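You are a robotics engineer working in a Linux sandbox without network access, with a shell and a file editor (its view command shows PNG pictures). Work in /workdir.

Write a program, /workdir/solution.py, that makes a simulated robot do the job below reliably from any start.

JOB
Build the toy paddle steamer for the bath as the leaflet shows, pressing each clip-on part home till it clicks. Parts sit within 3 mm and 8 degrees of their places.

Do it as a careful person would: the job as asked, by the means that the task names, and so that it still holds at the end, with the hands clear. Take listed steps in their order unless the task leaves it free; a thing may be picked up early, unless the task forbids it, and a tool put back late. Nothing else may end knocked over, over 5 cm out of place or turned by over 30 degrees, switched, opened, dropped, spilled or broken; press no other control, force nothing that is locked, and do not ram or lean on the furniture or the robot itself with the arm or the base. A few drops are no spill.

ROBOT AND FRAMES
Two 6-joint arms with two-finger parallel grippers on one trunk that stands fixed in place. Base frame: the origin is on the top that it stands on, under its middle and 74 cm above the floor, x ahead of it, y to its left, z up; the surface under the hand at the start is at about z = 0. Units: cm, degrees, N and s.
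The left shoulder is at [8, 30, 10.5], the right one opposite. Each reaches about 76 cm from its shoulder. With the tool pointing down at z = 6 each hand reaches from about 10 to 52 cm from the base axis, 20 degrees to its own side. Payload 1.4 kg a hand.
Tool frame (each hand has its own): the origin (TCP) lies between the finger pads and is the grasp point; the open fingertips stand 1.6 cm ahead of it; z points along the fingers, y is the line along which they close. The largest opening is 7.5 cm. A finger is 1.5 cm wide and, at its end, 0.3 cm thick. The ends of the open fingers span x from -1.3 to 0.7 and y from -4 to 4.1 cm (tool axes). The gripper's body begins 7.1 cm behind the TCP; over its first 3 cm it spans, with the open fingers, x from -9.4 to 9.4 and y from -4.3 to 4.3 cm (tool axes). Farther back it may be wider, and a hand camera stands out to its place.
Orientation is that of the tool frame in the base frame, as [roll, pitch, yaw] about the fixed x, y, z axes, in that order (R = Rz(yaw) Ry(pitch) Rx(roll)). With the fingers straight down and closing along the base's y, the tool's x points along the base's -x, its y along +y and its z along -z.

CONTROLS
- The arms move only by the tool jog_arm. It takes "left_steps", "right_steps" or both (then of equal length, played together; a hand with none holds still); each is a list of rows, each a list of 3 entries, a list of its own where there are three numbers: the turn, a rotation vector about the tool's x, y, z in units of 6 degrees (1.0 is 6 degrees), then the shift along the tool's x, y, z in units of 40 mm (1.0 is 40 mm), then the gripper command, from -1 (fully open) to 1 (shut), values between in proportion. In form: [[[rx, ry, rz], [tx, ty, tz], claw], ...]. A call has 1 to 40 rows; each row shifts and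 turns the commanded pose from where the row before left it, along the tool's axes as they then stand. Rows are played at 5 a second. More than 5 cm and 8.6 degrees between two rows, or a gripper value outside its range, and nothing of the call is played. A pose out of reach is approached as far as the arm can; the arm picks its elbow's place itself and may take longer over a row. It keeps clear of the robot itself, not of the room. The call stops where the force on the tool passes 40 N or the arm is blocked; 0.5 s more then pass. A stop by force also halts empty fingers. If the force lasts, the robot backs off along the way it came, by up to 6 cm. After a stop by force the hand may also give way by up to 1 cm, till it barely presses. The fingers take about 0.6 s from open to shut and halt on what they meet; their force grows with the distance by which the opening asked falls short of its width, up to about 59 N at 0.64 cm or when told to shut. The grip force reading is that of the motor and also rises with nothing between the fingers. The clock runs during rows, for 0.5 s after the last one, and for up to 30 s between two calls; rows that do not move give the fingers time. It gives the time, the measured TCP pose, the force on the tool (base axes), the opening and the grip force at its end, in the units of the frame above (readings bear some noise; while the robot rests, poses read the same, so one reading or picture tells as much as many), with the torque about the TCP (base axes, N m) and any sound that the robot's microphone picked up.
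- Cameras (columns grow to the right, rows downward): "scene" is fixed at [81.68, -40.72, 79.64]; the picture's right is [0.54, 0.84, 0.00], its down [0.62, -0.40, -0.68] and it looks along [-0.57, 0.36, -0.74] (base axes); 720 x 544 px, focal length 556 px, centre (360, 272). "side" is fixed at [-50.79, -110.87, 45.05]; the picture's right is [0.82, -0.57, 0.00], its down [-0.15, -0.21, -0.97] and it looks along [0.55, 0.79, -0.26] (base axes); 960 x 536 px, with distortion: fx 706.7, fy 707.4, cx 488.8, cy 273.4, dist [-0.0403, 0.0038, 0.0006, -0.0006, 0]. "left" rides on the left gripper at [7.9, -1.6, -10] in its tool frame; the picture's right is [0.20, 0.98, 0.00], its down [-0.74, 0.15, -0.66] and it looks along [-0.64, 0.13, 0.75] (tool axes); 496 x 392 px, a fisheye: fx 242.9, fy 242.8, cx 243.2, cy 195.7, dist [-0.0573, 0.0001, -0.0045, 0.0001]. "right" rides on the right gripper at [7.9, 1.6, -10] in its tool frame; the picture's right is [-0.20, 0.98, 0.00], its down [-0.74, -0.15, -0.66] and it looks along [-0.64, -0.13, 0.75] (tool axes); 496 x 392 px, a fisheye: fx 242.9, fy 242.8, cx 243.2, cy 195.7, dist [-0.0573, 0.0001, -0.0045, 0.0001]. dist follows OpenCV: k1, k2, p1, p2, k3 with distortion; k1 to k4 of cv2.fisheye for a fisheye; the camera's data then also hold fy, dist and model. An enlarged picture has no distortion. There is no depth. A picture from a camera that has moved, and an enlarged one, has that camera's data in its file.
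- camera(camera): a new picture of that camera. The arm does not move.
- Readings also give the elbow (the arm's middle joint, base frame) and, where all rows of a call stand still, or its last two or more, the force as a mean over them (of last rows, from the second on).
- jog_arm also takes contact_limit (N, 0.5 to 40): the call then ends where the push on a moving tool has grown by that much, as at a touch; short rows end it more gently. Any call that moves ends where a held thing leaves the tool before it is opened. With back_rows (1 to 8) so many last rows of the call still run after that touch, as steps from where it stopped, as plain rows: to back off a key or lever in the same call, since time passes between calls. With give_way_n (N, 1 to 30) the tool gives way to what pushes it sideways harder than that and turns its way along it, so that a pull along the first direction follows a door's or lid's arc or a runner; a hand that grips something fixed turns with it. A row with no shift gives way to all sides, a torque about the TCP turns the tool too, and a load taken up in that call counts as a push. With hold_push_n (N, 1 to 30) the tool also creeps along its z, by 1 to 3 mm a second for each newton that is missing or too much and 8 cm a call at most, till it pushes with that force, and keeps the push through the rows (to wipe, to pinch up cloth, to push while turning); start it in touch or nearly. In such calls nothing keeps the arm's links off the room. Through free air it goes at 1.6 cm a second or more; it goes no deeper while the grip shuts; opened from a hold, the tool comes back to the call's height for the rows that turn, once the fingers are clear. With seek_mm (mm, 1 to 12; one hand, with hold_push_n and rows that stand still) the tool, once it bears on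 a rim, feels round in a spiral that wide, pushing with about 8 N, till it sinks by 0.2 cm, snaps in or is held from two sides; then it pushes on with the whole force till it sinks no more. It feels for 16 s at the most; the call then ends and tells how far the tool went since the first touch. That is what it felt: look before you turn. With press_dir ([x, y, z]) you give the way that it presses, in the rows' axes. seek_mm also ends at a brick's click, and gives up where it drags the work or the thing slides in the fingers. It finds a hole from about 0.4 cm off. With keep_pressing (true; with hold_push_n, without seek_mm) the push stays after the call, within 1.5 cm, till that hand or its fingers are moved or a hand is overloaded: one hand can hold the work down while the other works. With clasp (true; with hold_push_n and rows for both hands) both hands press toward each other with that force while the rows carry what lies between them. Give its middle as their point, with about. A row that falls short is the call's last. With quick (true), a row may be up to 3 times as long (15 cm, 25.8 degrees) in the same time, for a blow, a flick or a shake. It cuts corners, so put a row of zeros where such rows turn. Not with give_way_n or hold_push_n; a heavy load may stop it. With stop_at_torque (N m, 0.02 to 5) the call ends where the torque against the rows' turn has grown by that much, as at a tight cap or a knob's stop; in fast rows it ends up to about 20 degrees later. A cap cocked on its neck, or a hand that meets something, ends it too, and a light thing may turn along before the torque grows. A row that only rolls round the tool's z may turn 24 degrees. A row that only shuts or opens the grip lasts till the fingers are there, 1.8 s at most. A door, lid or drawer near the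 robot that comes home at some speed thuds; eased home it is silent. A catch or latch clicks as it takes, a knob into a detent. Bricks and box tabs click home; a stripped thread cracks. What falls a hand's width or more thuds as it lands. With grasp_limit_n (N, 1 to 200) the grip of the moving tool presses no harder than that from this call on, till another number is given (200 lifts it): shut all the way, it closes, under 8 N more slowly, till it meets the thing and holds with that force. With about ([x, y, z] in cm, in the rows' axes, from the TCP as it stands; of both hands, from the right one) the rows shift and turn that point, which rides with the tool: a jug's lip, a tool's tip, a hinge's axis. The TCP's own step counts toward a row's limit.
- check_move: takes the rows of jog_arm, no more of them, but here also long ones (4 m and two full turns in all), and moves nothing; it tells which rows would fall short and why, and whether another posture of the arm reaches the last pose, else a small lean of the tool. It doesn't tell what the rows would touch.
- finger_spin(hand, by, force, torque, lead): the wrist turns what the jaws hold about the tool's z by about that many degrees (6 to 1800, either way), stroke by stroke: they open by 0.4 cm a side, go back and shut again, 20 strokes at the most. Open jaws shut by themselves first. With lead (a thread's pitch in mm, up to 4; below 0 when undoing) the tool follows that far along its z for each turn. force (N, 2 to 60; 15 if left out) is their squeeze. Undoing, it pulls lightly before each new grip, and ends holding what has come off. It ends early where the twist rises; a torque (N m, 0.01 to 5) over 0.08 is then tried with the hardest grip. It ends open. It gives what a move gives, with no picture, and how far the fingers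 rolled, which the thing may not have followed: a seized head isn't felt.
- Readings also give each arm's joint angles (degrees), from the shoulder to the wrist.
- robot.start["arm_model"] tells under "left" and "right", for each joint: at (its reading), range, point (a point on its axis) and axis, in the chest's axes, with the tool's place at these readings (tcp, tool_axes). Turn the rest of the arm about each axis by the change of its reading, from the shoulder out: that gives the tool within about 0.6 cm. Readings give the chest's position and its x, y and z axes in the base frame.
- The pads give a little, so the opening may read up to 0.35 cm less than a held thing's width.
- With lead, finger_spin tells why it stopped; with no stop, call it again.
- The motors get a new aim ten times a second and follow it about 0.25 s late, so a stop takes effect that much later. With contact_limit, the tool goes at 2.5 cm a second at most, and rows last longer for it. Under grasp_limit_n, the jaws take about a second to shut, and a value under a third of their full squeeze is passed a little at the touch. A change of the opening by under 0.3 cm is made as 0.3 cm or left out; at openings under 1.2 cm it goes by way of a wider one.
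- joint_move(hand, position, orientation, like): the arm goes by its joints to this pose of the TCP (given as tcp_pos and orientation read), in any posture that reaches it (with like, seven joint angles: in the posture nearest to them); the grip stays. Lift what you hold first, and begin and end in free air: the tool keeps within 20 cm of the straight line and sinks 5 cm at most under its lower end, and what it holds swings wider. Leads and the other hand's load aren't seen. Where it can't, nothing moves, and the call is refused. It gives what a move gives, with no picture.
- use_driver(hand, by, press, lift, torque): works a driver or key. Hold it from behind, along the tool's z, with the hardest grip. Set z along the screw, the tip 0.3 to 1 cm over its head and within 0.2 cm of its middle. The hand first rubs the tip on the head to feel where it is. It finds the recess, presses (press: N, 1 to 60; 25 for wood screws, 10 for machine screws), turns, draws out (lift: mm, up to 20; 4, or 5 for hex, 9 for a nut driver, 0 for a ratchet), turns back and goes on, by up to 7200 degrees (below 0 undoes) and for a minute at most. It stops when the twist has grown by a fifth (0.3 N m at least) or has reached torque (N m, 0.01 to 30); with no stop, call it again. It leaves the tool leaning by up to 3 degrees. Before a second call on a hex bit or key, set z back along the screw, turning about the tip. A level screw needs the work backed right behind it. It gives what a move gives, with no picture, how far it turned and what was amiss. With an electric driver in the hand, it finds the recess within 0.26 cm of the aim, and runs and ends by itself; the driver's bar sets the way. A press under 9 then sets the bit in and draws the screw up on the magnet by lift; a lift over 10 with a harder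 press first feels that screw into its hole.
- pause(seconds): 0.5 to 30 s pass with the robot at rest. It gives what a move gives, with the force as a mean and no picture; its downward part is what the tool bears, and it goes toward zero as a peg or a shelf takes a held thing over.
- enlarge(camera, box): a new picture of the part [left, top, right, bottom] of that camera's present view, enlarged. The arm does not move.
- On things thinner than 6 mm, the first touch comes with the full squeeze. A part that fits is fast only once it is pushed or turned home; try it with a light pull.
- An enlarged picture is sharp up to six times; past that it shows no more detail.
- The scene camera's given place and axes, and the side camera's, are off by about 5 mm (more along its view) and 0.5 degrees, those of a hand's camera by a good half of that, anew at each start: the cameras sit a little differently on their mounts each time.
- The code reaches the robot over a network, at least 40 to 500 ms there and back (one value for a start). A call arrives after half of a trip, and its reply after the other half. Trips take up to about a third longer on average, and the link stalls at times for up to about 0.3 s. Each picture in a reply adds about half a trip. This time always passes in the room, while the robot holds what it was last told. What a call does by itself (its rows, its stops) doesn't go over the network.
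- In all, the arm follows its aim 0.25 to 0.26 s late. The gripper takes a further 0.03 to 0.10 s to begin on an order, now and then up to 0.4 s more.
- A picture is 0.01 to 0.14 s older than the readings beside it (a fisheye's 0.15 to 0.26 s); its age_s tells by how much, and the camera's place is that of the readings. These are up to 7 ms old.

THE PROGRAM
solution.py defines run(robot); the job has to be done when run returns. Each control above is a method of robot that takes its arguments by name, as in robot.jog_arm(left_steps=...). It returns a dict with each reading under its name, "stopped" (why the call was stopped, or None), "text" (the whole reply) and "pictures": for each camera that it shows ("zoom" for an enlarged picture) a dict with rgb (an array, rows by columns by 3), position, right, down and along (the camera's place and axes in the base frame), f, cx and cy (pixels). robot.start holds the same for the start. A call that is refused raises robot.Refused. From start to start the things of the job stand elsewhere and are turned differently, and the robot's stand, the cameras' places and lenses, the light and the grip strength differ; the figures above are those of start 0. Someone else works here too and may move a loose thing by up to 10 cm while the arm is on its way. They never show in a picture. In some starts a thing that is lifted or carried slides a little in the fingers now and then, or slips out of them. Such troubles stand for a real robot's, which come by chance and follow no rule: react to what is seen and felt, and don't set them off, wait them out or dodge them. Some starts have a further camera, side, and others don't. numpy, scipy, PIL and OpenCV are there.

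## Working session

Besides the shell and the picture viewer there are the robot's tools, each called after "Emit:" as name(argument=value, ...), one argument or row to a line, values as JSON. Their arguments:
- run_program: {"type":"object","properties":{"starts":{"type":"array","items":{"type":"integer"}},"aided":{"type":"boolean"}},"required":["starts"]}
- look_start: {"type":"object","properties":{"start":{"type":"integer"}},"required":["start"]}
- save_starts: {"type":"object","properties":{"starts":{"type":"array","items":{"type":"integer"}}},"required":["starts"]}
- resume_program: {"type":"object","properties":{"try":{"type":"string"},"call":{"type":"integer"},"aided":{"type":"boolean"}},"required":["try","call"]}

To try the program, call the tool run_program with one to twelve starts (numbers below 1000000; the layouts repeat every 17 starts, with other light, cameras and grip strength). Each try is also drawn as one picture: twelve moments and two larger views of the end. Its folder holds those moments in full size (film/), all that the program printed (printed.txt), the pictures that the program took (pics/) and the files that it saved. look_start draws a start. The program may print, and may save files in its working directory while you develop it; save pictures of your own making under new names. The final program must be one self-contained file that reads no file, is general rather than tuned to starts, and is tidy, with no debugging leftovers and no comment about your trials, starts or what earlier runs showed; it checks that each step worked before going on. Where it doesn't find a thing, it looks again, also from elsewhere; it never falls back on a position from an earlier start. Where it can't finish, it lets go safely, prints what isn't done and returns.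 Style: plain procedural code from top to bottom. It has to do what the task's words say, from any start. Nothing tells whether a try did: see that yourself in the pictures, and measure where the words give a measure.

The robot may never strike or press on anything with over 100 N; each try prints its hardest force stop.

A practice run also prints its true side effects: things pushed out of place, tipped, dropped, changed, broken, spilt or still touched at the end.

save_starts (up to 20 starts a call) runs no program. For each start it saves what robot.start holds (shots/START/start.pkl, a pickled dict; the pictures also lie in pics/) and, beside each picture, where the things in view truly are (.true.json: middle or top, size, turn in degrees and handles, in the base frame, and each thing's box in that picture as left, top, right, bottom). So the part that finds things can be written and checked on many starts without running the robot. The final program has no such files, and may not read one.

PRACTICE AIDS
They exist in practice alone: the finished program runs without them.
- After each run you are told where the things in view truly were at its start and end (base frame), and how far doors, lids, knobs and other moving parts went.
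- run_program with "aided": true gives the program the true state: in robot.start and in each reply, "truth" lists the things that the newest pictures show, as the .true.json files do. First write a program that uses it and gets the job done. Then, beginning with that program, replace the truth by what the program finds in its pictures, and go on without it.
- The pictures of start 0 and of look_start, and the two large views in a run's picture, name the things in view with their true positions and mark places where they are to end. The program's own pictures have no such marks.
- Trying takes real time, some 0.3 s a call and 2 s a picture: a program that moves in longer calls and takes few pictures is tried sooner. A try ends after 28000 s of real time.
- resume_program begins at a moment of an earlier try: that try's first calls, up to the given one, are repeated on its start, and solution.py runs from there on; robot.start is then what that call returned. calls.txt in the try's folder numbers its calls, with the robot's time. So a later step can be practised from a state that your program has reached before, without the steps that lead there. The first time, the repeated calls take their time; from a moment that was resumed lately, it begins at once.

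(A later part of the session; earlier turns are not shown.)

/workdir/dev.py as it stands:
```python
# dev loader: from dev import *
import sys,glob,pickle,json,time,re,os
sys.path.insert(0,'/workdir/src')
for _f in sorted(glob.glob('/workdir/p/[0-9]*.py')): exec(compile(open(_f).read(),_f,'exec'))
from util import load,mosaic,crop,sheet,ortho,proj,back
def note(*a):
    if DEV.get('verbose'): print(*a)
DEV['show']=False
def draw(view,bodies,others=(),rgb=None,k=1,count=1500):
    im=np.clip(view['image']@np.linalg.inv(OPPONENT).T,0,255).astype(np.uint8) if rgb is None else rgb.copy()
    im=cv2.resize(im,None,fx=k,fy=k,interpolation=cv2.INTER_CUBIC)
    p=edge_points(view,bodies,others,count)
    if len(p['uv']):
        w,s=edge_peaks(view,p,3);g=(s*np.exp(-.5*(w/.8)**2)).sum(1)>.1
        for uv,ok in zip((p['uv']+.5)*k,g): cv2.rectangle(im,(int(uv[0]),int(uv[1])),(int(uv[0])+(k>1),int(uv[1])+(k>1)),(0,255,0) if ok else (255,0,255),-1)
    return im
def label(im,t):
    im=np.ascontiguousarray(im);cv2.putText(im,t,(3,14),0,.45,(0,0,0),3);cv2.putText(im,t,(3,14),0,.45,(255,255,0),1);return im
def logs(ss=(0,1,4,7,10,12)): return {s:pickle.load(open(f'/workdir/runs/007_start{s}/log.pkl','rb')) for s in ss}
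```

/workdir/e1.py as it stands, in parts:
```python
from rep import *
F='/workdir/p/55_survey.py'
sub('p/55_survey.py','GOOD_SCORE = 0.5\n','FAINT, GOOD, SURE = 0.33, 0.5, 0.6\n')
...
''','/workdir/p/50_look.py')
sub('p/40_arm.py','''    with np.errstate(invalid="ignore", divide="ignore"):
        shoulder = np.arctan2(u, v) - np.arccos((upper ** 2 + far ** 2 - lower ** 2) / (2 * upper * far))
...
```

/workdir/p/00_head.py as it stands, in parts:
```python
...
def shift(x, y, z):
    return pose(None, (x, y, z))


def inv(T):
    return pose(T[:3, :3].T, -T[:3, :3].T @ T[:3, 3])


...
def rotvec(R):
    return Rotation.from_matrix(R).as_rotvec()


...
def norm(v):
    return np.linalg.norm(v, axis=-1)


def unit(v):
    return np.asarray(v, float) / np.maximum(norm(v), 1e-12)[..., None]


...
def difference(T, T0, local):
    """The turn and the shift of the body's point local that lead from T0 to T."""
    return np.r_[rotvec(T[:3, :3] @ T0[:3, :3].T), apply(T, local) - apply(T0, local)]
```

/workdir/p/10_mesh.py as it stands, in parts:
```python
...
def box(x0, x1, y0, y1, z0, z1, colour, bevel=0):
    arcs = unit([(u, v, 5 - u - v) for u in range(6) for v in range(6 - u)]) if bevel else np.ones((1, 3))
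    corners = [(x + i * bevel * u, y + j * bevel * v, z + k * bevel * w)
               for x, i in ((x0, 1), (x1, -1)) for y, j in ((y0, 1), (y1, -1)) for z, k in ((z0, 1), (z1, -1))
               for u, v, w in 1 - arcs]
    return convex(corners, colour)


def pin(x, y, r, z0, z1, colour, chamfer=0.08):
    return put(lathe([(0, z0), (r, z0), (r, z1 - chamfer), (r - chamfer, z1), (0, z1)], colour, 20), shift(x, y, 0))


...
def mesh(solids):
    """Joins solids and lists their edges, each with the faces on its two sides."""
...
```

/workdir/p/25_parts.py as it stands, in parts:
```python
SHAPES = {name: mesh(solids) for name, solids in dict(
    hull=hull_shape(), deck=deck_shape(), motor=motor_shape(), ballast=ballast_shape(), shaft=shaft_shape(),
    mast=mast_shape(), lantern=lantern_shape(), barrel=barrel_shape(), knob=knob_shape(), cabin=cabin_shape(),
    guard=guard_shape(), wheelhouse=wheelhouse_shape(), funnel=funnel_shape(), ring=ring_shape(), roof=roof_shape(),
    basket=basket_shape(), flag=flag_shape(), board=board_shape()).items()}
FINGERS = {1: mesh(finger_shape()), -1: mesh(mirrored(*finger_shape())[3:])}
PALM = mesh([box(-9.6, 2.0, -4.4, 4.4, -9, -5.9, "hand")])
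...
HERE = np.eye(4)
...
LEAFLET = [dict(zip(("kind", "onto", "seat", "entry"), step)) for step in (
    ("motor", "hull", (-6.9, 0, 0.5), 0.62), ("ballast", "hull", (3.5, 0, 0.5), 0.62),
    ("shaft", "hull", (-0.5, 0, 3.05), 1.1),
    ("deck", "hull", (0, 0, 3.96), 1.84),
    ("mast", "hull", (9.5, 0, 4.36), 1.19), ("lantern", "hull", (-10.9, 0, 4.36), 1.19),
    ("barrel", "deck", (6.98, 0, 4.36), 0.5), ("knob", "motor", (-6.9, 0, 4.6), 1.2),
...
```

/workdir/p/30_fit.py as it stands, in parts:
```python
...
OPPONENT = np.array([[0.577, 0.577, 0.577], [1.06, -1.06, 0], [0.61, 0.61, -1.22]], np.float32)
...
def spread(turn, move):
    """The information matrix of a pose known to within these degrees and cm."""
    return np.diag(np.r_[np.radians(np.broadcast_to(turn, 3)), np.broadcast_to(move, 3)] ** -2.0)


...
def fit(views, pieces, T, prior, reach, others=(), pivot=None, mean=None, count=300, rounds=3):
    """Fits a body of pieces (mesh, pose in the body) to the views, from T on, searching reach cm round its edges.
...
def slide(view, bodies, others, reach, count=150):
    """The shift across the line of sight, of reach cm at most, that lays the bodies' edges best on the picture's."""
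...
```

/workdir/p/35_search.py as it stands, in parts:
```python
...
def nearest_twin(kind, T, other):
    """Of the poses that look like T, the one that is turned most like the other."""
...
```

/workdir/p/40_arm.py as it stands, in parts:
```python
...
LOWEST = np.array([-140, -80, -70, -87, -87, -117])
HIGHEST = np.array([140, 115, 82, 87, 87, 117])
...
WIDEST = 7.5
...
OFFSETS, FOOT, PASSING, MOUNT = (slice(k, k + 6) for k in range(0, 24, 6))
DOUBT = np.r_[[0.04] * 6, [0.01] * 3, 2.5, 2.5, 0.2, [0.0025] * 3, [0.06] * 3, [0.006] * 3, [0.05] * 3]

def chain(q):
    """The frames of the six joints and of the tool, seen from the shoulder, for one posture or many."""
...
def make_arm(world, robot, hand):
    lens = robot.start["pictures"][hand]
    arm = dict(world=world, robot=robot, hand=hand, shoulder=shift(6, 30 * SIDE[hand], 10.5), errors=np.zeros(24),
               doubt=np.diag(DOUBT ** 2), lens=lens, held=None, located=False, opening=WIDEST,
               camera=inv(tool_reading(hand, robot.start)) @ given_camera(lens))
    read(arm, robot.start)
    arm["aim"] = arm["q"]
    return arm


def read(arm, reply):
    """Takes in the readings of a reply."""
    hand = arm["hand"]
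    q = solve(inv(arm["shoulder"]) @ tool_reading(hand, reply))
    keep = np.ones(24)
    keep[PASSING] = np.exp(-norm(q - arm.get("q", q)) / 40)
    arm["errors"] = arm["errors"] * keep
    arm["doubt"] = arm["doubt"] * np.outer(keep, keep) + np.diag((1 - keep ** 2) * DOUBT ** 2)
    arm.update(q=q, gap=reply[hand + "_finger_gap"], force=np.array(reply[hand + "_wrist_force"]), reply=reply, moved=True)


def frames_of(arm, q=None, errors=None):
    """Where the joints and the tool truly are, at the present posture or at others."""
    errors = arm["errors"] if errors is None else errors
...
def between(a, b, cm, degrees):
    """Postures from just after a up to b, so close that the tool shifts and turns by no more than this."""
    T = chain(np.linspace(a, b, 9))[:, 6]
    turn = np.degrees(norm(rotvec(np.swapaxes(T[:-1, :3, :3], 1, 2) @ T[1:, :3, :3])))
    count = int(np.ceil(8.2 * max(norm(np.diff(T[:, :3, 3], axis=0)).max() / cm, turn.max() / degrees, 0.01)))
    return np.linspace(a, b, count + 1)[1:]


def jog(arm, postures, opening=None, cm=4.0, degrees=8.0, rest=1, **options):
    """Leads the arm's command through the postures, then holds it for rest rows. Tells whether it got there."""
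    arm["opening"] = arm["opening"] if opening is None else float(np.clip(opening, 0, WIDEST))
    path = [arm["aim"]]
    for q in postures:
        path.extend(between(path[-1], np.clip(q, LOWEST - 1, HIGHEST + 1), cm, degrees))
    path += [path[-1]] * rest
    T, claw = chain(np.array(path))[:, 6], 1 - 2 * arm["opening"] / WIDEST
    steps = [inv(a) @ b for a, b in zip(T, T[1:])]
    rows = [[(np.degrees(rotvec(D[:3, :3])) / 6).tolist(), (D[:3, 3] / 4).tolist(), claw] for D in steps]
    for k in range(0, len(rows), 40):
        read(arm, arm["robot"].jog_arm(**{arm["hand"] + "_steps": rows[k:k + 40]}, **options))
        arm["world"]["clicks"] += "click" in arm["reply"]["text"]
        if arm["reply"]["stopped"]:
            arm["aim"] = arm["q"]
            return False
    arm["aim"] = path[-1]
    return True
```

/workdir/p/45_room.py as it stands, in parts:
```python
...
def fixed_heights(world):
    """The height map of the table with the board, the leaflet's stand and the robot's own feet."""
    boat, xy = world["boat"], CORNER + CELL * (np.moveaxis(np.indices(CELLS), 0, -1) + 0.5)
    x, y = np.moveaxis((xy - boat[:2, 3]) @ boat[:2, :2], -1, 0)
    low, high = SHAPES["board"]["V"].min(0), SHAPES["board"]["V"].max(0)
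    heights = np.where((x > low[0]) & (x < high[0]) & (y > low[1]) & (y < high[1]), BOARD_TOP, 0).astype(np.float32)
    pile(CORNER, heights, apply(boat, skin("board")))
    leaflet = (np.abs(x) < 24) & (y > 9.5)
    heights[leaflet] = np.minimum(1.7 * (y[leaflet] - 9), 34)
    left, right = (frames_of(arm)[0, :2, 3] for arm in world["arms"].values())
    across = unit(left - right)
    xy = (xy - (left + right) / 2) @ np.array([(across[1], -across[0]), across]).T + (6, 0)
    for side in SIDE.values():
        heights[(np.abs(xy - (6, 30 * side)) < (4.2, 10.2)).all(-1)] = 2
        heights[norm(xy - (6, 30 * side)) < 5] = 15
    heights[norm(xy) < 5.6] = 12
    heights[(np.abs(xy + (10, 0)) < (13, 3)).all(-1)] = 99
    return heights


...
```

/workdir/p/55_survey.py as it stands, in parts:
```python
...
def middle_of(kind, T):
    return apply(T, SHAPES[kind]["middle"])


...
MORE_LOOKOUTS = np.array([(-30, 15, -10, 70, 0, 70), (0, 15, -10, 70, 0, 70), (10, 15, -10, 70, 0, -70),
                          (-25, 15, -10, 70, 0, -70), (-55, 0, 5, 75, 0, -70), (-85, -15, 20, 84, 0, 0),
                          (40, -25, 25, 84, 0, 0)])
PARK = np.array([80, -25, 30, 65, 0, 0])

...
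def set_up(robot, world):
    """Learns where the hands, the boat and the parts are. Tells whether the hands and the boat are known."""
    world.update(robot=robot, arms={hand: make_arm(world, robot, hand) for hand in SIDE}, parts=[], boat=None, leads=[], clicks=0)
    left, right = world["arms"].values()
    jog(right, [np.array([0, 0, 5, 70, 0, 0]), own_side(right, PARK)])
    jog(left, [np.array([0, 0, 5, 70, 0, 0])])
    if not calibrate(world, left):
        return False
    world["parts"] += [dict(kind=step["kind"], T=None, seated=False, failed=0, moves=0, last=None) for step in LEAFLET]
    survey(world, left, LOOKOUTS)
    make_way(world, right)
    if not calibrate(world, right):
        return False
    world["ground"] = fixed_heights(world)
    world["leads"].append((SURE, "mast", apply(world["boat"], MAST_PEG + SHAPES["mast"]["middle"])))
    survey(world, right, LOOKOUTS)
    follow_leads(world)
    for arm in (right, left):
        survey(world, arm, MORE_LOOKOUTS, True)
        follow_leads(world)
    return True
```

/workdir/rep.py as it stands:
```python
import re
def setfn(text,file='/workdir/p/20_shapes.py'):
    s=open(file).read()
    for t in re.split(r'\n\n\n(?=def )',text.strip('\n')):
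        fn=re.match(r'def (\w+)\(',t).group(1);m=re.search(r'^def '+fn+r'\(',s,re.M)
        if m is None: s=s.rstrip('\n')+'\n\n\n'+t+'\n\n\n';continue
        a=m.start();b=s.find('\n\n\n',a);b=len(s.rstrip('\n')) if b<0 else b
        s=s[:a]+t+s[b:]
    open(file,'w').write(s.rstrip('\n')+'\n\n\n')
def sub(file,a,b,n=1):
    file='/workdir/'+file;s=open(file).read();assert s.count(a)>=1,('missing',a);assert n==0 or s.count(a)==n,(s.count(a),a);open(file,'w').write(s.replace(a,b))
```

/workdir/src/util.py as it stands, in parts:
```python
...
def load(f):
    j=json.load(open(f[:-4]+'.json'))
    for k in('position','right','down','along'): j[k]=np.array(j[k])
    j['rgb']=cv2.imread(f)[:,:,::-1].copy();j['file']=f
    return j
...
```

```bash
cd /workdir && cp -r p p_bak025 && python - <<'E'
from rep import *
sub('p/40_arm.py','[0.0025] * 3, [0.06] * 3,','[0.0035] * 3, [0.11] * 3,')
sub('p/40_arm.py','arm.get("q", q)) / 40)','arm.get("q", q)) / 10)')
sub('p/40_arm.py','held=None, located=False, opening=WIDEST,','held=None, located=False, adrift=False, opening=WIDEST,')
sub('p/40_arm.py','''    arm.update(q=q, gap=reply[hand + "_finger_gap"], force=np.array(reply[hand + "_wrist_force"]), reply=reply, moved=True)
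''','''    arm.update(q=q, gap=reply[hand + "_finger_gap"], force=np.array(reply[hand + "_wrist_force"]), reply=reply,
               moved=True)
    for sound in ("snap", "pop"):
        arm["world"][sound] += sound in str(reply.get("heard"))
''')
setfn('''
def jog(arm, postures, opening=None, cm=4.0, degrees=8.0, rest=1, **options):
    """Leads the arm's command through the postures, then holds it for rest rows. Tells whether it got there."""
    arm["opening"] = arm["opening"] if opening is None else float(np.clip(opening, 0, WIDEST))
    path = [arm["aim"]]
    for q in postures:
        path.extend(between(path[-1], np.clip(q, LOWEST, HIGHEST), cm, degrees))
    path += [path[-1]] * rest
    T, claw = chain(np.array(path))[:, 6], 1 - 2 * arm["opening"] / WIDEST
    steps = [inv(a) @ b for a, b in zip(T, T[1:])]
    rows = [[(np.degrees(rotvec(D[:3, :3])) / 6).tolist(), (D[:3, 3] / 4).tolist(), claw] for D in steps]
    for k in range(0, len(rows), 40):
        read(arm, arm["robot"].jog_arm(**{arm["hand"] + "_steps": rows[k:k + 40]}, **options))
        if arm["reply"]["stopped"] or "out of reach" in arm["reply"]["text"]:
            arm.update(aim=arm["q"], adrift=True)
            return False
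    arm["aim"] = path[-1]
    return True


def steady(arm):
    """Sends the arm to the pose that it is meant to have, since a move that is cut short leaves its command unknown."""
    q = np.clip(arm["aim"], LOWEST + 1, HIGHEST - 1)
    T = arm["shoulder"] @ chain(q)[6]
    turn = Rotation.from_matrix(T[:3, :3]).as_euler("xyz", degrees=True)
    try:
        read(arm, arm["robot"].joint_move(hand=arm["hand"], position=T[:3, 3].tolist(), orientation=turn.tolist(),
                                          like=list(arm["reply"][arm["hand"] + "_joint angles"])))
    except arm["robot"].Refused:
        return
    arm.update(aim=arm["q"] if arm["reply"]["stopped"] else q, adrift=bool(arm["reply"]["stopped"]))
''','p/40_arm.py')
sub('p/45_room.py','''        heights[norm(xy - (6, 30 * side)) < 5] = 15
    heights[norm(xy) < 5.6] = 12''','''        heights[norm(xy - (6, 30 * side)) < 9] = 18
    heights[norm(xy) < 6.5] = 30''')
sub('p/55_survey.py','(-85, -15, 20, 84, 0, 0)','(-75, -10, 15, 84, 0, 0)')
sub('p/55_survey.py','PARK = np.array([80, -25, 30, 65, 0, 0])','PARK = np.array([85, -10, 5, 82, 0, 0])')
sub('p/55_survey.py','leads=[], clicks=0)','leads=[],\n                 snap=0, pop=0)')
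E
grep -n "def read" -A3 p/40_arm.py | head; grep -n "make_arm" p/*.py; ls runs/025_start*/k | wc -l; ls runs/025_start9/k | head -70 | tr '\n' ' '
```

```text
79:def read(arm, reply):
80-    """Takes in the readings of a reply."""
81-    hand = arm["hand"]
82-    q = solve(inv(arm["shoulder"]) @ tool_reading(hand, reply))
p/40_arm.py:69:def make_arm(world, robot, hand):
p/55_survey.py:237:    world.update(robot=robot, arms={hand: make_arm(world, robot, hand) for hand in SIDE}, parts=[], boat=None, leads=[],
1508
001_at_ballast.pkl 002_at_shaft.pkl 003_at_motor.pkl 004_at_motor.pkl 005_at_motor.pkl 006_hand_motor.pkl 007_hand_motor.pkl 008_on_motor.pkl 009_at_ballast.pkl 010_at_ballast.pkl 011_hand_ballast.pkl 012_hand_ballast.pkl 013_hand_ballast.pkl 014_on_ballast.pkl 015_at_shaft.pkl 016_at_shaft.pkl 017_at_shaft.pkl 018_hand_shaft.pkl 019_hand_shaft.pkl 020_on_shaft.pkl 021_at_deck.pkl 022_at_deck.pkl 023_hand_deck.pkl 024_hand_deck.pkl 025_on_deck.pkl 026_on_deck.pkl 027_at_guard.pkl 028_at_mast.pkl 029_at_mast.pkl 030_hand_mast.pkl 031_hand_mast.pkl 032_on_mast.pkl 033_on_mast.pkl 034_at_lantern.pkl 035_at_lantern.pkl 036_at_lantern.pkl 037_hand_lantern.pkl 038_hand_lantern.pkl 039_at_lantern.pkl 040_at_lantern.pkl 041_at_lantern.pkl 042_hand_lantern.pkl 043_hand_lantern.pkl 044_on_lantern.pkl 045_on_lantern.pkl 046_at_knob.pkl 047_at_barrel.pkl 048_at_barrel.pkl 049_at_barrel.pkl 050_hand_barrel.pkl 051_hand_barrel.pkl 052_hand_barrel.pkl 053_hand_barrel.pkl 054_hand_barrel.pkl 055_hand_barrel.pkl 056_hand_barrel.pkl 057_on_barrel.pkl 058_at_barrel.pkl 059_at_barrel.pkl 060_at_barrel.pkl 061_hand_barrel.pkl 062_hand_barrel.pkl 063_on_barrel.pkl 064_on_barrel.pkl 065_at_knob.pkl 066_at_knob.pkl 067_at_knob.pkl 068_at_knob.pkl 069_hand_knob.pkl 070_hand_knob.pkl 
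```

```bash
cd /workdir && cat > kd.py <<'E'
from dev import *
def loadk(f):
    d=pickle.load(open(f,'rb'));rgb=cv2.imdecode(d['png'],1);d['rgb']=rgb;d['file']=f
    v=d['view'];v['image']=cv2.GaussianBlur(rgb.astype(np.float32),(0,0),.7)@OPPONENT.T
    d['others']=[(FINGERS[n] if n in (1,-1) else PALM if n=='palm' else SHAPES[n],T) for n,T in d['others']]
    return d
def dumps(pat,run='025'): return sorted(glob.glob(f'/workdir/runs/{run}_start*/k/*_{pat}.pkl'))
def first_after_pick(f):
    n=int(os.path.basename(f)[:3]);p=glob.glob(os.path.dirname(f)+'/%03d_*'%(n-1));return bool(p) and '_at_' in p[0] and p[0].split('_')[-1]==f.split('_')[-1]
E
cat > t23.py <<'E'
from kd import *
for kind in sys.argv[1:] or dict.fromkeys(s['kind'] for s in LEAFLET):
    rows=[]
    for f in dumps('hand_'+kind):
        if not first_after_pick(f): continue
        d=loadk(f);v=d['view'];T=d['tool'];E=d['expected'];sh=SHAPES[kind]
        if d['gap']<.3: continue
        axes=np.kron(np.eye(2),T[:3,:3]);prior=axes@spread((.5,3,.5),(.2,.08,.2))@axes.T
        start=shift(*slide(v,[(sh,E)],d['others'],.4))@E
        r=max((fit([v],[(sh,HERE)],S,prior,q,d['others'],mean=E) for S,q in ((E,.2),(start,.2))),key=lambda r:r['support'])
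        r=fit([v],[(sh,HERE)],r['T'],prior*.5,.06,d['others'],count=500,rounds=2)
        o=difference(nearest_twin(kind,r['T'],E),E,sh['middle']);s=unit(middle_of(kind,E)-v['T'][:3,3]);y=T[:3,1];x=unit(np.cross(y,s))
        rows.append([r['support'],o[3:]@s,o[3:]@x,o[3:]@y,*np.degrees(T[:3,:3].T@o[:3])])
    a=np.array(rows);g=a[a[:,0]>.5]
    if len(g): print('%-10s n %2d/%2d sup %.2f'%(kind,len(g),len(a),np.median(g[:,0])),'depth',g[:,1].round(2),'\n      lat',g[:,2].round(2),'y sd %.2f'%g[:,3].std(),'rot rms',np.sqrt((g[:,4:]**2).mean(0)).round(1))
E
time python t23.py
```

```text
motor      n  6/ 6 sup 0.69 depth [ 0.05 -0.64  0.17 -0.25  0.07  0.12] 
      lat [-0.02 -0.19 -0.01 -0.17  0.01  0.01] y sd 0.06 rot rms [0.3 1.2 0.6]
ballast    n  8/ 9 sup 0.67 depth [-0.07  0.28  0.08  0.34  0.07  0.12 -0.37  0.21] 
      lat [-0.08  0.03 -0.04 -0.    0.14 -0.14 -0.07 -0.04] y sd 0.04 rot rms [0.8 1.1 0.4]
shaft      n  7/ 7 sup 0.79 depth [ 0.05 -0.02 -0.09  0.06 -0.02  0.02  0.06] 
      lat [ 0.06  0.04  0.08 -0.17 -0.02 -0.05 -0.02] y sd 0.05 rot rms [2.  0.4 0.6]
deck       n  5/ 5 sup 0.83 depth [ 0.02  0.02  0.64 -0.01  0.04] 
      lat [ 0.03  0.06  0.55 -0.06  0.03] y sd 0.06 rot rms [0.2 0.7 0.2]
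mast       n  6/ 6 sup 0.80 depth [0.05 0.04 0.19 0.38 0.12 0.36] 
      lat [-0.01 -0.02  0.03  0.18 -0.03  0.04] y sd 0.05 rot rms [0.8 1.  0.2]
lantern    n  8/ 8 sup 0.74 depth [-0.06  0.03 -0.11  0.    0.06  0.06 -0.1  -0.07] 
      lat [-0.01 -0.01 -0.04 -0.09  0.02  0.   -0.01  0.  ] y sd 0.04 rot rms [0.9 1.1 1.7]
barrel     n  9/ 9 sup 0.77 depth [-0.01 -0.02 -0.05 -0.04 -0.   -0.11  0.03 -0.18  0.3 ] 
      lat [-0.13  0.02 -0.06  0.    0.07  0.1  -0.04 -0.02 -0.05] y sd 0.04 rot rms [0.6 0.8 0.2]
knob       n  9/10 sup 0.77 depth [ 0.01 -0.03  0.04 -0.05 -0.15  0.04  0.06  0.11  0.01] 
      lat [ 0.02 -0.04  0.02  0.04 -0.23 -0.01 -0.05 -0.1  -0.09] y sd 0.06 rot rms [1.8 1.9 0.9]
cabin      n 17/18 sup 0.80 depth [ 0.01  0.    0.    0.08  0.02  0.    0.01  0.01  0.02 -0.01  0.02  0.01  0.    0.08  0.01  0.02  0.11] 
      lat [ 0.    0.   -0.08 -0.07  0.03 -0.05  0.01 -0.01 -0.03 -0.04  0.05 -0.   -0.11 -0.01 -0.01 -0.07 -0.08] y sd 0.05 rot rms [0.4 0.1 0.3]
guard      n 22/22 sup 0.80 depth [ 0.06 -0.06  0.03  0.06 -0.05 -0.04  0.05 -0.02 -0.05  0.02  0.03 -0.01  0.08 -0.01  0.01  0.01  0.03  0.01 -0.   -0.07  0.02 -0.  ] 
      lat [ 0.11  0.06  0.01  0.    0.04  0.05 -0.01 -0.08  0.02 -0.05 -0.04  0.01 -0.05  0.01  0.16  0.06  0.49  0.03 -0.03  0.06  0.12 -0.05] y sd 0.06 rot rms [1.  0.9 1.1]
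wheelhouse n 19/19 sup 0.81 depth [-0.02 -0.04 -0.05 -0.01 -0.15 -0.02  0.   -0.11  0.06 -0.02  0.08 -0.29 -0.06 -0.06  0.02 -0.09 -0.06  0.05  0.  ] 
      lat [ 0.04  0.02  0.01 -0.06  0.11 -0.16 -0.1  -0.   -0.04 -0.01 -0.11  0.08 -0.04 -0.1  -0.04  0.03 -0.07  0.06 -0.03] y sd 0.05 rot rms [0.5 0.9 0.8]
funnel     n 25/25 sup 0.80 depth [-0.03 -0.02  0.01 -0.12  0.05  0.06  0.05  0.05  0.07  0.03  0.1  -0.04 -0.07  0.02  0.06 -0.    0.09  0.03  0.08  0.13 -0.08  0.03 -0.06  0.03  0.1 ] 
      lat [ 0.02 -0.09  0.03 -0.15  0.03 -0.05 -0.11 -0.08  0.05 -0.03 -0.03 -0.08 -0.08  0.04  0.02 -0.01 -0.14  0.   -0.02  0.02  0.06  0.02  0.11 -0.01 -0.01] y sd 0.05 rot rms [0.7 0.3 0.7]
ring       n 14/14 sup 0.76 depth [ 0.04 -0.1  -0.03 -0.01 -0.01  0.07  0.03 -0.02  0.01  0.05 -0.24  0.24  0.01  0.03] 
      lat [ 0.08  0.05  0.01  0.03  0.02 -0.07  0.02 -0.12  0.   -0.05  0.09 -0.22 -0.04  0.02] y sd 0.03 rot rms [0.2 0.3 0.1]
roof       n  1/ 1 sup 0.87 depth [-0.04] 
      lat [0.03] y sd 0.00 rot rms [0.4 0.6 0. ]
basket     n  8/ 8 sup 0.74 depth [-0.04 -0.13 -0.01 -0.03  0.03 -0.04 -0.19  0.05] 
      lat [-0.01 -0.08 -0.03 -0.08  0.01  0.09  0.03 -0.01] y sd 0.04 rot rms [0.1 0.4 0.4]
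flag       n  4/ 4 sup 0.69 depth [-0.09 -0.06 -0.18 -0.23] 
      lat [-0.17  0.03  0.11  0.1 ] y sd 0.02 rot rms [2.5 0.6 1. ]
real	0m14.554s
user	0m14.116s
sys	0m0.342s
```

```bash
cd /workdir && cat > t24.py <<'E'
from kd import *
ims=[]
for kind in sys.argv[1:]:
    for f in dumps('hand_'+kind):
        if not first_after_pick(f): continue
        d=loadk(f);v=d['view'];T=d['tool'];E=d['expected'];sh=SHAPES[kind]
        if d['gap']<.3: continue
        axes=np.kron(np.eye(2),T[:3,:3]);prior=axes@spread((.5,3,.5),(.2,.08,.2))@axes.T
        start=shift(*slide(v,[(sh,E)],d['others'],.4))@E
        r=max((fit([v],[(sh,HERE)],S,prior,q,d['others'],mean=E) for S,q in ((E,.2),(start,.2))),key=lambda r:r['support'])
        r=fit([v],[(sh,HERE)],r['T'],prior*.5,.06,d['others'],count=500,rounds=2)
        o=difference(nearest_twin(kind,r['T'],E),E,sh['middle']);s=unit(middle_of(kind,E)-v['T'][:3,3])
        if abs(o[3:]@s)>.15: ims.append(label(cv2.resize(draw(v,[(sh,r['T'])],d['others'],d['rgb'],count=300),(400,400)),'%s %s d%.2f s%.2f g%.2f'%(f.split('/')[3][4:],os.path.basename(f)[:3],o[3:]@s,r['support'],d['gap'])))
while len(ims)%4: ims.append(ims[0]*0)
cv2.imwrite('v/s.jpg',np.vstack([np.hstack(ims[i:i+4]) for i in range(0,len(ims),4)])[:,:,::-1])
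E
python t24.py motor ballast mast barrel
```

```text
(no output)
```

View /workdir/v/s.jpg

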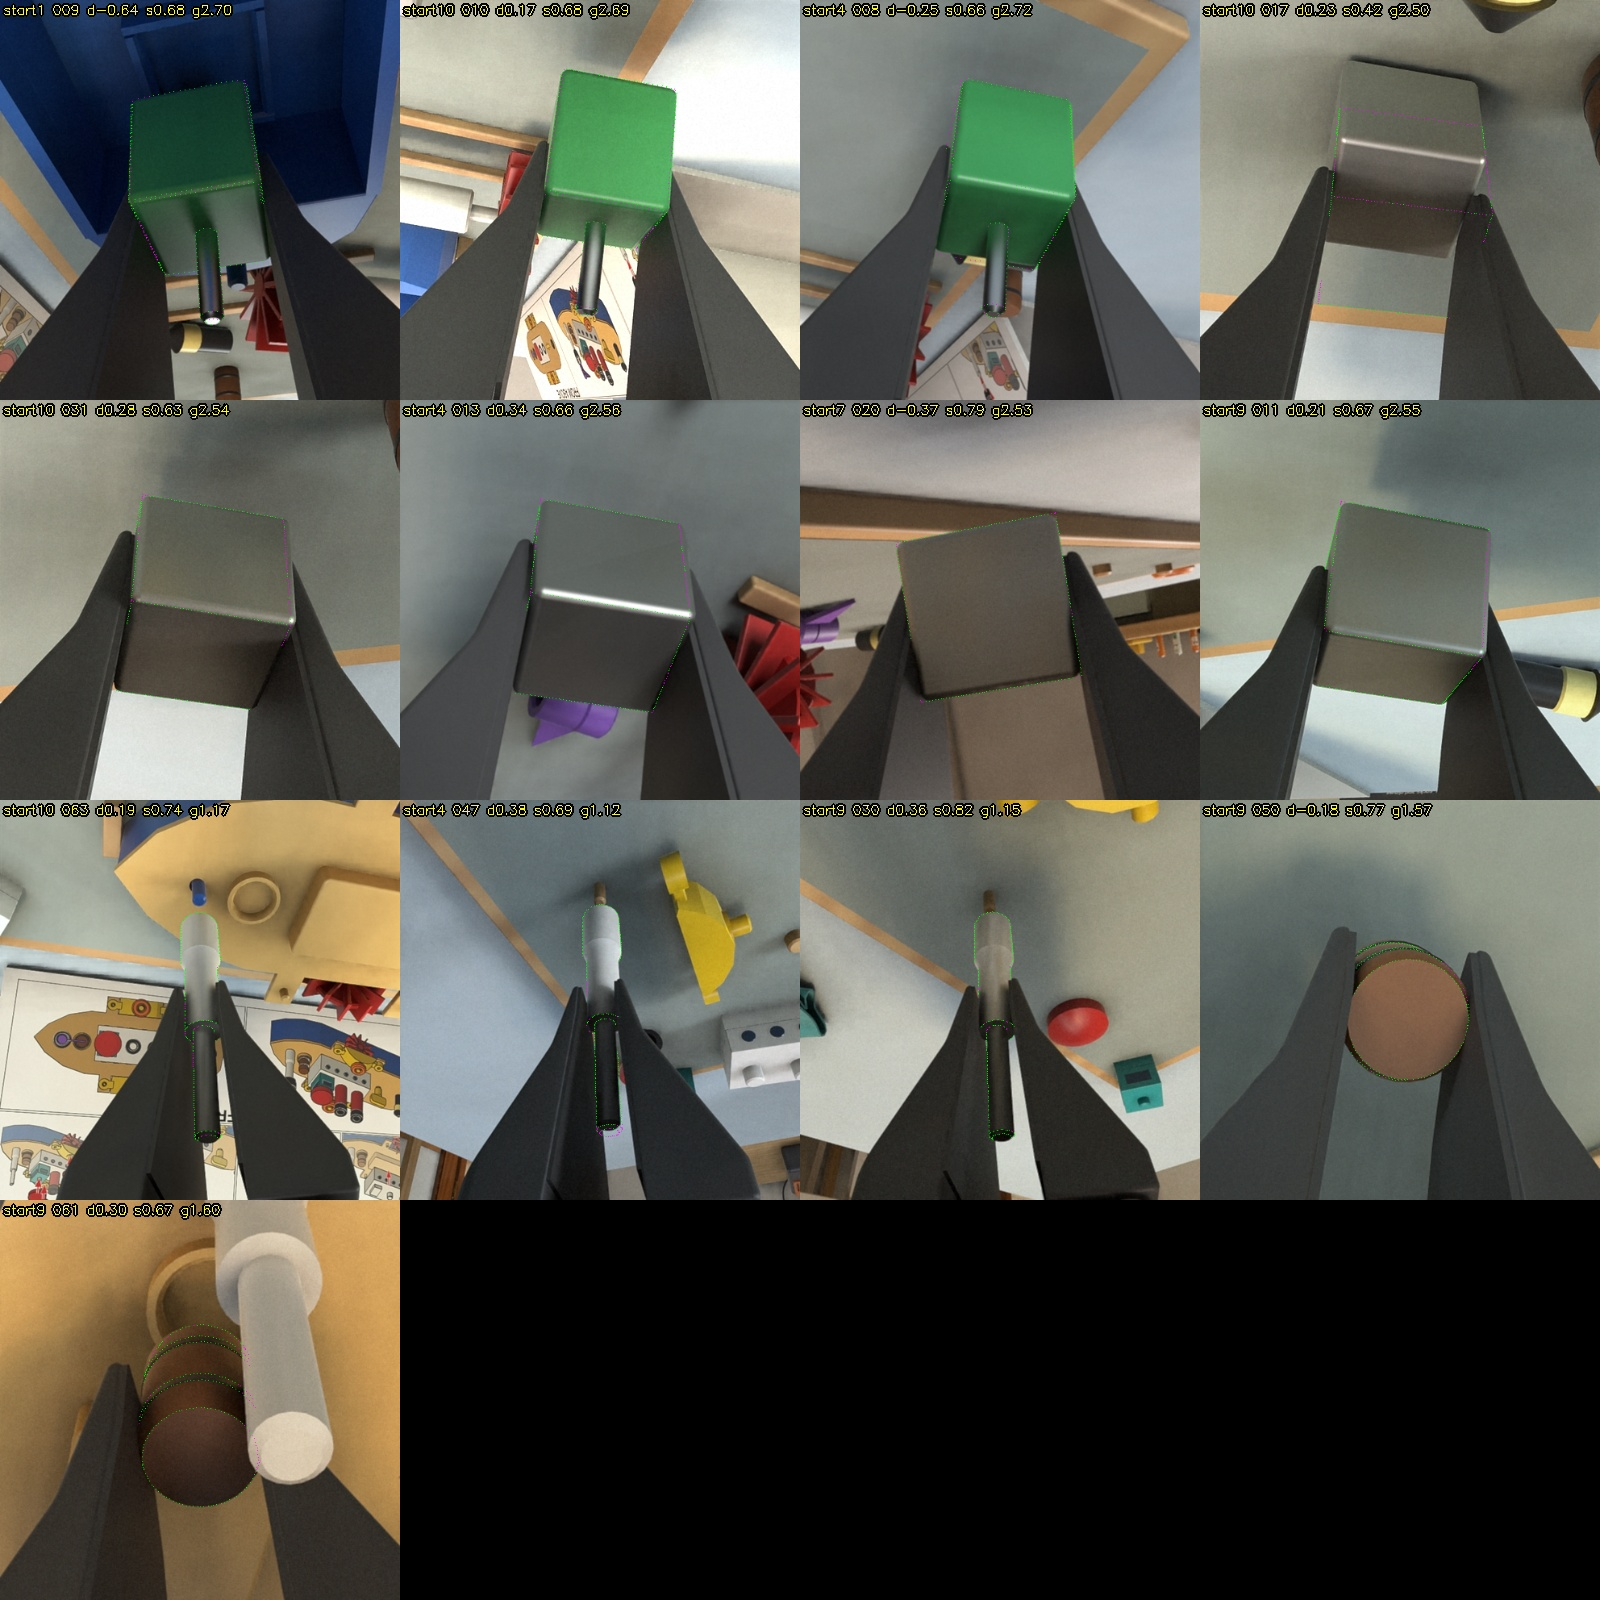

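```bash
cd /workdir && sed -n 1,108p p/10_mesh.py | grep -v '^$' | head -100
```

```text
# ---------------------------------------------------------------- meshes
COLOURS = ("none", "blue", "green", "steel", "white", "red", "tan", "black", "cream", "brown", "yellow", "teal",
           "orange", "purple", "glass", "wood", "mat", "hand")
def lathe(profile, colours, n=28):
    """A solid of revolution; the profile (radius, height) runs up its outside."""
    a = np.arange(n) * 2 * np.pi / n
    colours = [colours] * len(profile) if isinstance(colours, str) else colours
    V, rings, F, C = [], [], [], []
    for k, (r, z) in enumerate(profile):
        if k and profile[k] == profile[0]:
            rings.append(rings[0])
        elif r == 0:
            rings.append([len(V)] * n)
            V.append((0, 0, z))
        else:
            rings.append(list(range(len(V), len(V) + n)))
            V.extend(zip(1.004 * r * np.cos(a), 1.004 * r * np.sin(a), [z] * n))
    for low, high, colour in zip(rings, rings[1:], colours):
        for i in range(n):
            for f in ((low[i - 1], low[i], high[i]), (low[i - 1], high[i], high[i - 1])):
                if len(set(f)) == 3:
                    F.append(f)
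                    C.append(COLOURS.index(colour))
    return np.array(V, float), np.array(F), np.array(C)
def convex(points, colour):
    V = np.array(points, float)
    hull = ConvexHull(V)
    F = hull.simplices.copy()
    flipped = (np.cross(V[F[:, 1]] - V[F[:, 0]], V[F[:, 2]] - V[F[:, 0]]) * hull.equations[:, :3]).sum(1) < 0
    F[flipped] = F[flipped, ::-1]
    return V, F, np.full(len(F), COLOURS.index(colour))
def prism(outline, z0, z1, colour):
    return convex([(x, y, z) for z in (z0, z1) for x, y in outline], colour)
def slab(outline, y0, y1, colour):
    return convex([(x, y, z) for y in (y0, y1) for x, z in outline], colour)
def box(x0, x1, y0, y1, z0, z1, colour, bevel=0):
    arcs = unit([(u, v, 5 - u - v) for u in range(6) for v in range(6 - u)]) if bevel else np.ones((1, 3))
    corners = [(x + i * bevel * u, y + j * bevel * v, z + k * bevel * w)
               for x, i in ((x0, 1), (x1, -1)) for y, j in ((y0, 1), (y1, -1)) for z, k in ((z0, 1), (z1, -1))
               for u, v, w in 1 - arcs]
    return convex(corners, colour)
def pin(x, y, r, z0, z1, colour, chamfer=0.08):
    return put(lathe([(0, z0), (r, z0), (r, z1 - chamfer), (r - chamfer, z1), (0, z1)], colour, 20), shift(x, y, 0))
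def patch(outline, colour):
    """A flat mark that faces up; its outline runs counter-clockwise."""
    n = len(outline)
    return (np.array([(x, y, 0.003) for x, y in outline]), np.array([(0, i, i + 1) for i in range(1, n - 1)]),
            np.full(n - 2, COLOURS.index(colour)))
def spot(r, colour):
    return patch([(r * np.cos(a), r * np.sin(a)) for a in np.arange(20) * np.pi / 10], colour)
def oblong(w, h, colour):
    return patch([(-w / 2, -h / 2), (w / 2, -h / 2), (w / 2, h / 2), (-w / 2, h / 2)], colour)
def put(solid, T):
    return apply(T, solid[0]), solid[1], solid[2]
def twice(*solids):
    """The solids and their copies turned half round z."""
    return [put(s, pose(rz(a))) for s in solids for a in (0, 180)]
def mirrored(*solids):
    """The solids and their mirror images across y = 0."""
    return list(solids) + [(V * [1, -1, 1], F[:, ::-1], C) for V, F, C in solids]
def mesh(solids):
    """Joins solids and lists their edges, each with the faces on its two sides."""
    starts = np.cumsum([0] + [len(s[0]) for s in solids])
    V = np.vstack([s[0] for s in solids])
    F = np.vstack([s[1] + k for s, k in zip(solids, starts)])
    C = np.concatenate([s[2] for s in solids])
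    cross = np.cross(V[F[:, 1]] - V[F[:, 0]], V[F[:, 2]] - V[F[:, 0]])
    N = unit(cross)
    sides = {}
    for k, (a, b, c) in enumerate(F.tolist()):
        for edge in ((a, b), (b, c), (c, a)):
            sides.setdefault((min(edge), max(edge)), []).append(k)
    E, EF = np.array(list(sides)), np.array([(f[0], f[-1]) for f in sides.values()])
    bend = (N[EF[:, 0]] * N[EF[:, 1]]).sum(1)
    sharp = (bend < 0.94) | (C[EF[:, 0]] != C[EF[:, 1]]) | (EF[:, 0] == EF[:, 1])
    keep = sharp | (bend < 0.9999)
    middle = (V.min(0) + V.max(0)) / 2
    return dict(V=V, F=F, C=C, N=N, area=norm(cross) / 2, E=E[keep], EF=EF[keep], sharp=sharp[keep],
                middle=middle, radius=norm(V - middle).max())
```

```bash
cd /workdir && cat > t25.py <<'E'
from kd import *
def freefit(d,sh,E,turn=3,move=.25):
    v=d['view'];prior=spread(turn,move)
    start=shift(*slide(v,[(sh,E)],d['others'],.4))@E
    r=max((fit([v],[(sh,HERE)],S,prior,q,d['others'],mean=E) for S,q in ((E,.2),(start,.2))),key=lambda r:r['support'])
    return fit([v],[(sh,HERE)],r['T'],prior*.5,.06,d['others'],count=500,rounds=2)
def trial(kind,D,solids,tag):
    sh=mesh(solids);res={}
    for d in D:
        E=d['expected'];r=freefit(d,sh,E);s=unit(middle_of(kind,E)-d['view']['T'][:3,3]);o=difference(r['T'],E,sh['middle'])
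        res.setdefault(d['file'].split('_')[-2],[]).append((r['support'],o[3:]@s/norm(middle_of(kind,E)-d['view']['T'][:3,3])*100))
    print(tag,' | '.join('%s n%d sup %.3f depth%% %.2f +-%.2f'%(k,len(a),np.mean(np.array(a)[:,0]),np.median(np.array(a)[:,1]),1.48*np.median(np.abs(np.array(a)[:,1]-np.median(np.array(a)[:,1])))) for k,a in res.items()),flush=True)
def good(kind,least=.55):
    D=[loadk(f) for f in dumps('*_'+kind) if '_hand_' not in f or first_after_pick(f)]
    return [d for d in D if d.get('gap',1)>.3 and freefit(d,SHAPES[kind],d['expected'])['support']>least]
if __name__=='__main__':
    D=good('ballast')
    for a,h,r in ((1.29,2.385,0),(1.3,2.4,.08),(1.3,2.4,.12),(1.3,2.4,.16),(1.3,2.4,.2),(1.3,2.36,.12),(1.3,2.44,.12)): trial('ballast',D,[box(-a,a,-a,a,0,h,'steel',r)],str((a,h,r)))
    D=good('motor')
    for a,b,h,r,p in ((1.6,1.4,3.2,.13,5.4),(1.6,1.4,3.2,.17,5.4),(1.6,1.4,3.2,.21,5.4),(1.6,1.4,3.2,.17,5.45),(1.6,1.4,3.2,.17,5.35),(1.6,1.38,3.2,.17,5.4),(1.62,1.4,3.2,.17,5.4)): trial('motor',D,[box(-a,a,-b,b,0,h,'green',r),pin(0,0,.25,h,p,'steel',.12)],str((a,b,h,r,p)))
E
time python t25.py
```

```text
(1.29, 2.385, 0) at n38 sup 0.714 depth% 0.40 +-1.69 | hand n8 sup 0.702 depth% 0.62 +-1.08 | on n4 sup 0.738 depth% -0.12 +-0.59
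(1.3, 2.4, 0.08) at n38 sup 0.679 depth% -0.77 +-1.42 | hand n8 sup 0.651 depth% -1.32 +-1.68 | on n4 sup 0.696 depth% -1.32 +-0.62
(1.3, 2.4, 0.12) at n38 sup 0.659 depth% -1.43 +-1.55 | hand n8 sup 0.634 depth% -1.98 +-1.53 | on n4 sup 0.675 depth% -1.93 +-0.55
(1.3, 2.4, 0.16) at n38 sup 0.643 depth% -2.17 +-1.64 | hand n8 sup 0.624 depth% -2.52 +-0.77 | on n4 sup 0.648 depth% -1.79 +-1.21
(1.3, 2.4, 0.2) at n38 sup 0.634 depth% -2.88 +-1.77 | hand n8 sup 0.632 depth% -3.13 +-0.73 | on n4 sup 0.638 depth% -1.68 +-0.89
(1.3, 2.36, 0.12) at n38 sup 0.660 depth% -1.92 +-1.71 | hand n8 sup 0.615 depth% -2.04 +-0.92 | on n4 sup 0.675 depth% -1.92 +-0.55
(1.3, 2.44, 0.12) at n38 sup 0.661 depth% -1.06 +-1.15 | hand n8 sup 0.629 depth% -1.49 +-2.27 | on n4 sup 0.675 depth% -1.92 +-0.54
(1.6, 1.4, 3.2, 0.13, 5.4) at n14 sup 0.733 depth% -0.03 +-0.67 | hand n6 sup 0.690 depth% 0.40 +-1.06 | on n6 sup 0.772 depth% -0.06 +-0.95
(1.6, 1.4, 3.2, 0.17, 5.4) at n14 sup 0.730 depth% -0.26 +-0.80 | hand n6 sup 0.701 depth% 0.16 +-1.22 | on n6 sup 0.754 depth% -0.71 +-0.44
(1.6, 1.4, 3.2, 0.21, 5.4) at n14 sup 0.729 depth% -0.51 +-0.71 | hand n6 sup 0.686 depth% -0.40 +-0.98 | on n6 sup 0.738 depth% -0.95 +-1.19
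(1.6, 1.4, 3.2, 0.17, 5.45) at n14 sup 0.728 depth% 0.06 +-0.86 | hand n6 sup 0.708 depth% 0.34 +-1.16 | on n6 sup 0.737 depth% -0.34 +-1.11
(1.6, 1.4, 3.2, 0.17, 5.35) at n14 sup 0.721 depth% -0.59 +-0.91 | hand n6 sup 0.694 depth% 0.12 +-0.83 | on n6 sup 0.744 depth% -0.87 +-0.75
(1.6, 1.38, 3.2, 0.17, 5.4) at n14 sup 0.706 depth% -1.09 +-1.08 | hand n6 sup 0.683 depth% -0.64 +-2.00 | on n6 sup 0.732 depth% -1.12 +-0.43
(1.62, 1.4, 3.2, 0.17, 5.4) at n14 sup 0.715 depth% -0.05 +-0.62 | hand n6 sup 0.683 depth% 0.38 +-0.88 | on n6 sup 0.744 depth% -0.13 +-0.82
real	0m42.916s
user	0m41.735s
sys	0m0.351s
```

```bash
cd /workdir && cat > t26.py <<'E'
from kd import *
import dev
kind=sys.argv[1];ims=[];W={}
for f in dumps('at_'+kind):
    run=os.path.dirname(os.path.dirname(f));w=W.setdefault(run,pickle.load(open(run+'/w00.pkl','rb')))
    d=loadk(f);v=d['view'];E=d['expected'];sh=SHAPES[kind]
    ims.append(label(cv2.resize(draw(v,[(sh,E)],d['others'],d['rgb'],count=300),(228,228)),'%s %s r%.1f %s'%(f.split('/')[3][9:],os.path.basename(f)[:3],d['reach'],np.abs(E[2,:3]).round(2))))
while len(ims)%7: ims.append(ims[0]*0)
cv2.imwrite('v/s.jpg',np.vstack([np.hstack(ims[i:i+7]) for i in range(0,len(ims),7)])[:,:,::-1])
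E
python t26.py ballast
```

```text
(no output)
```

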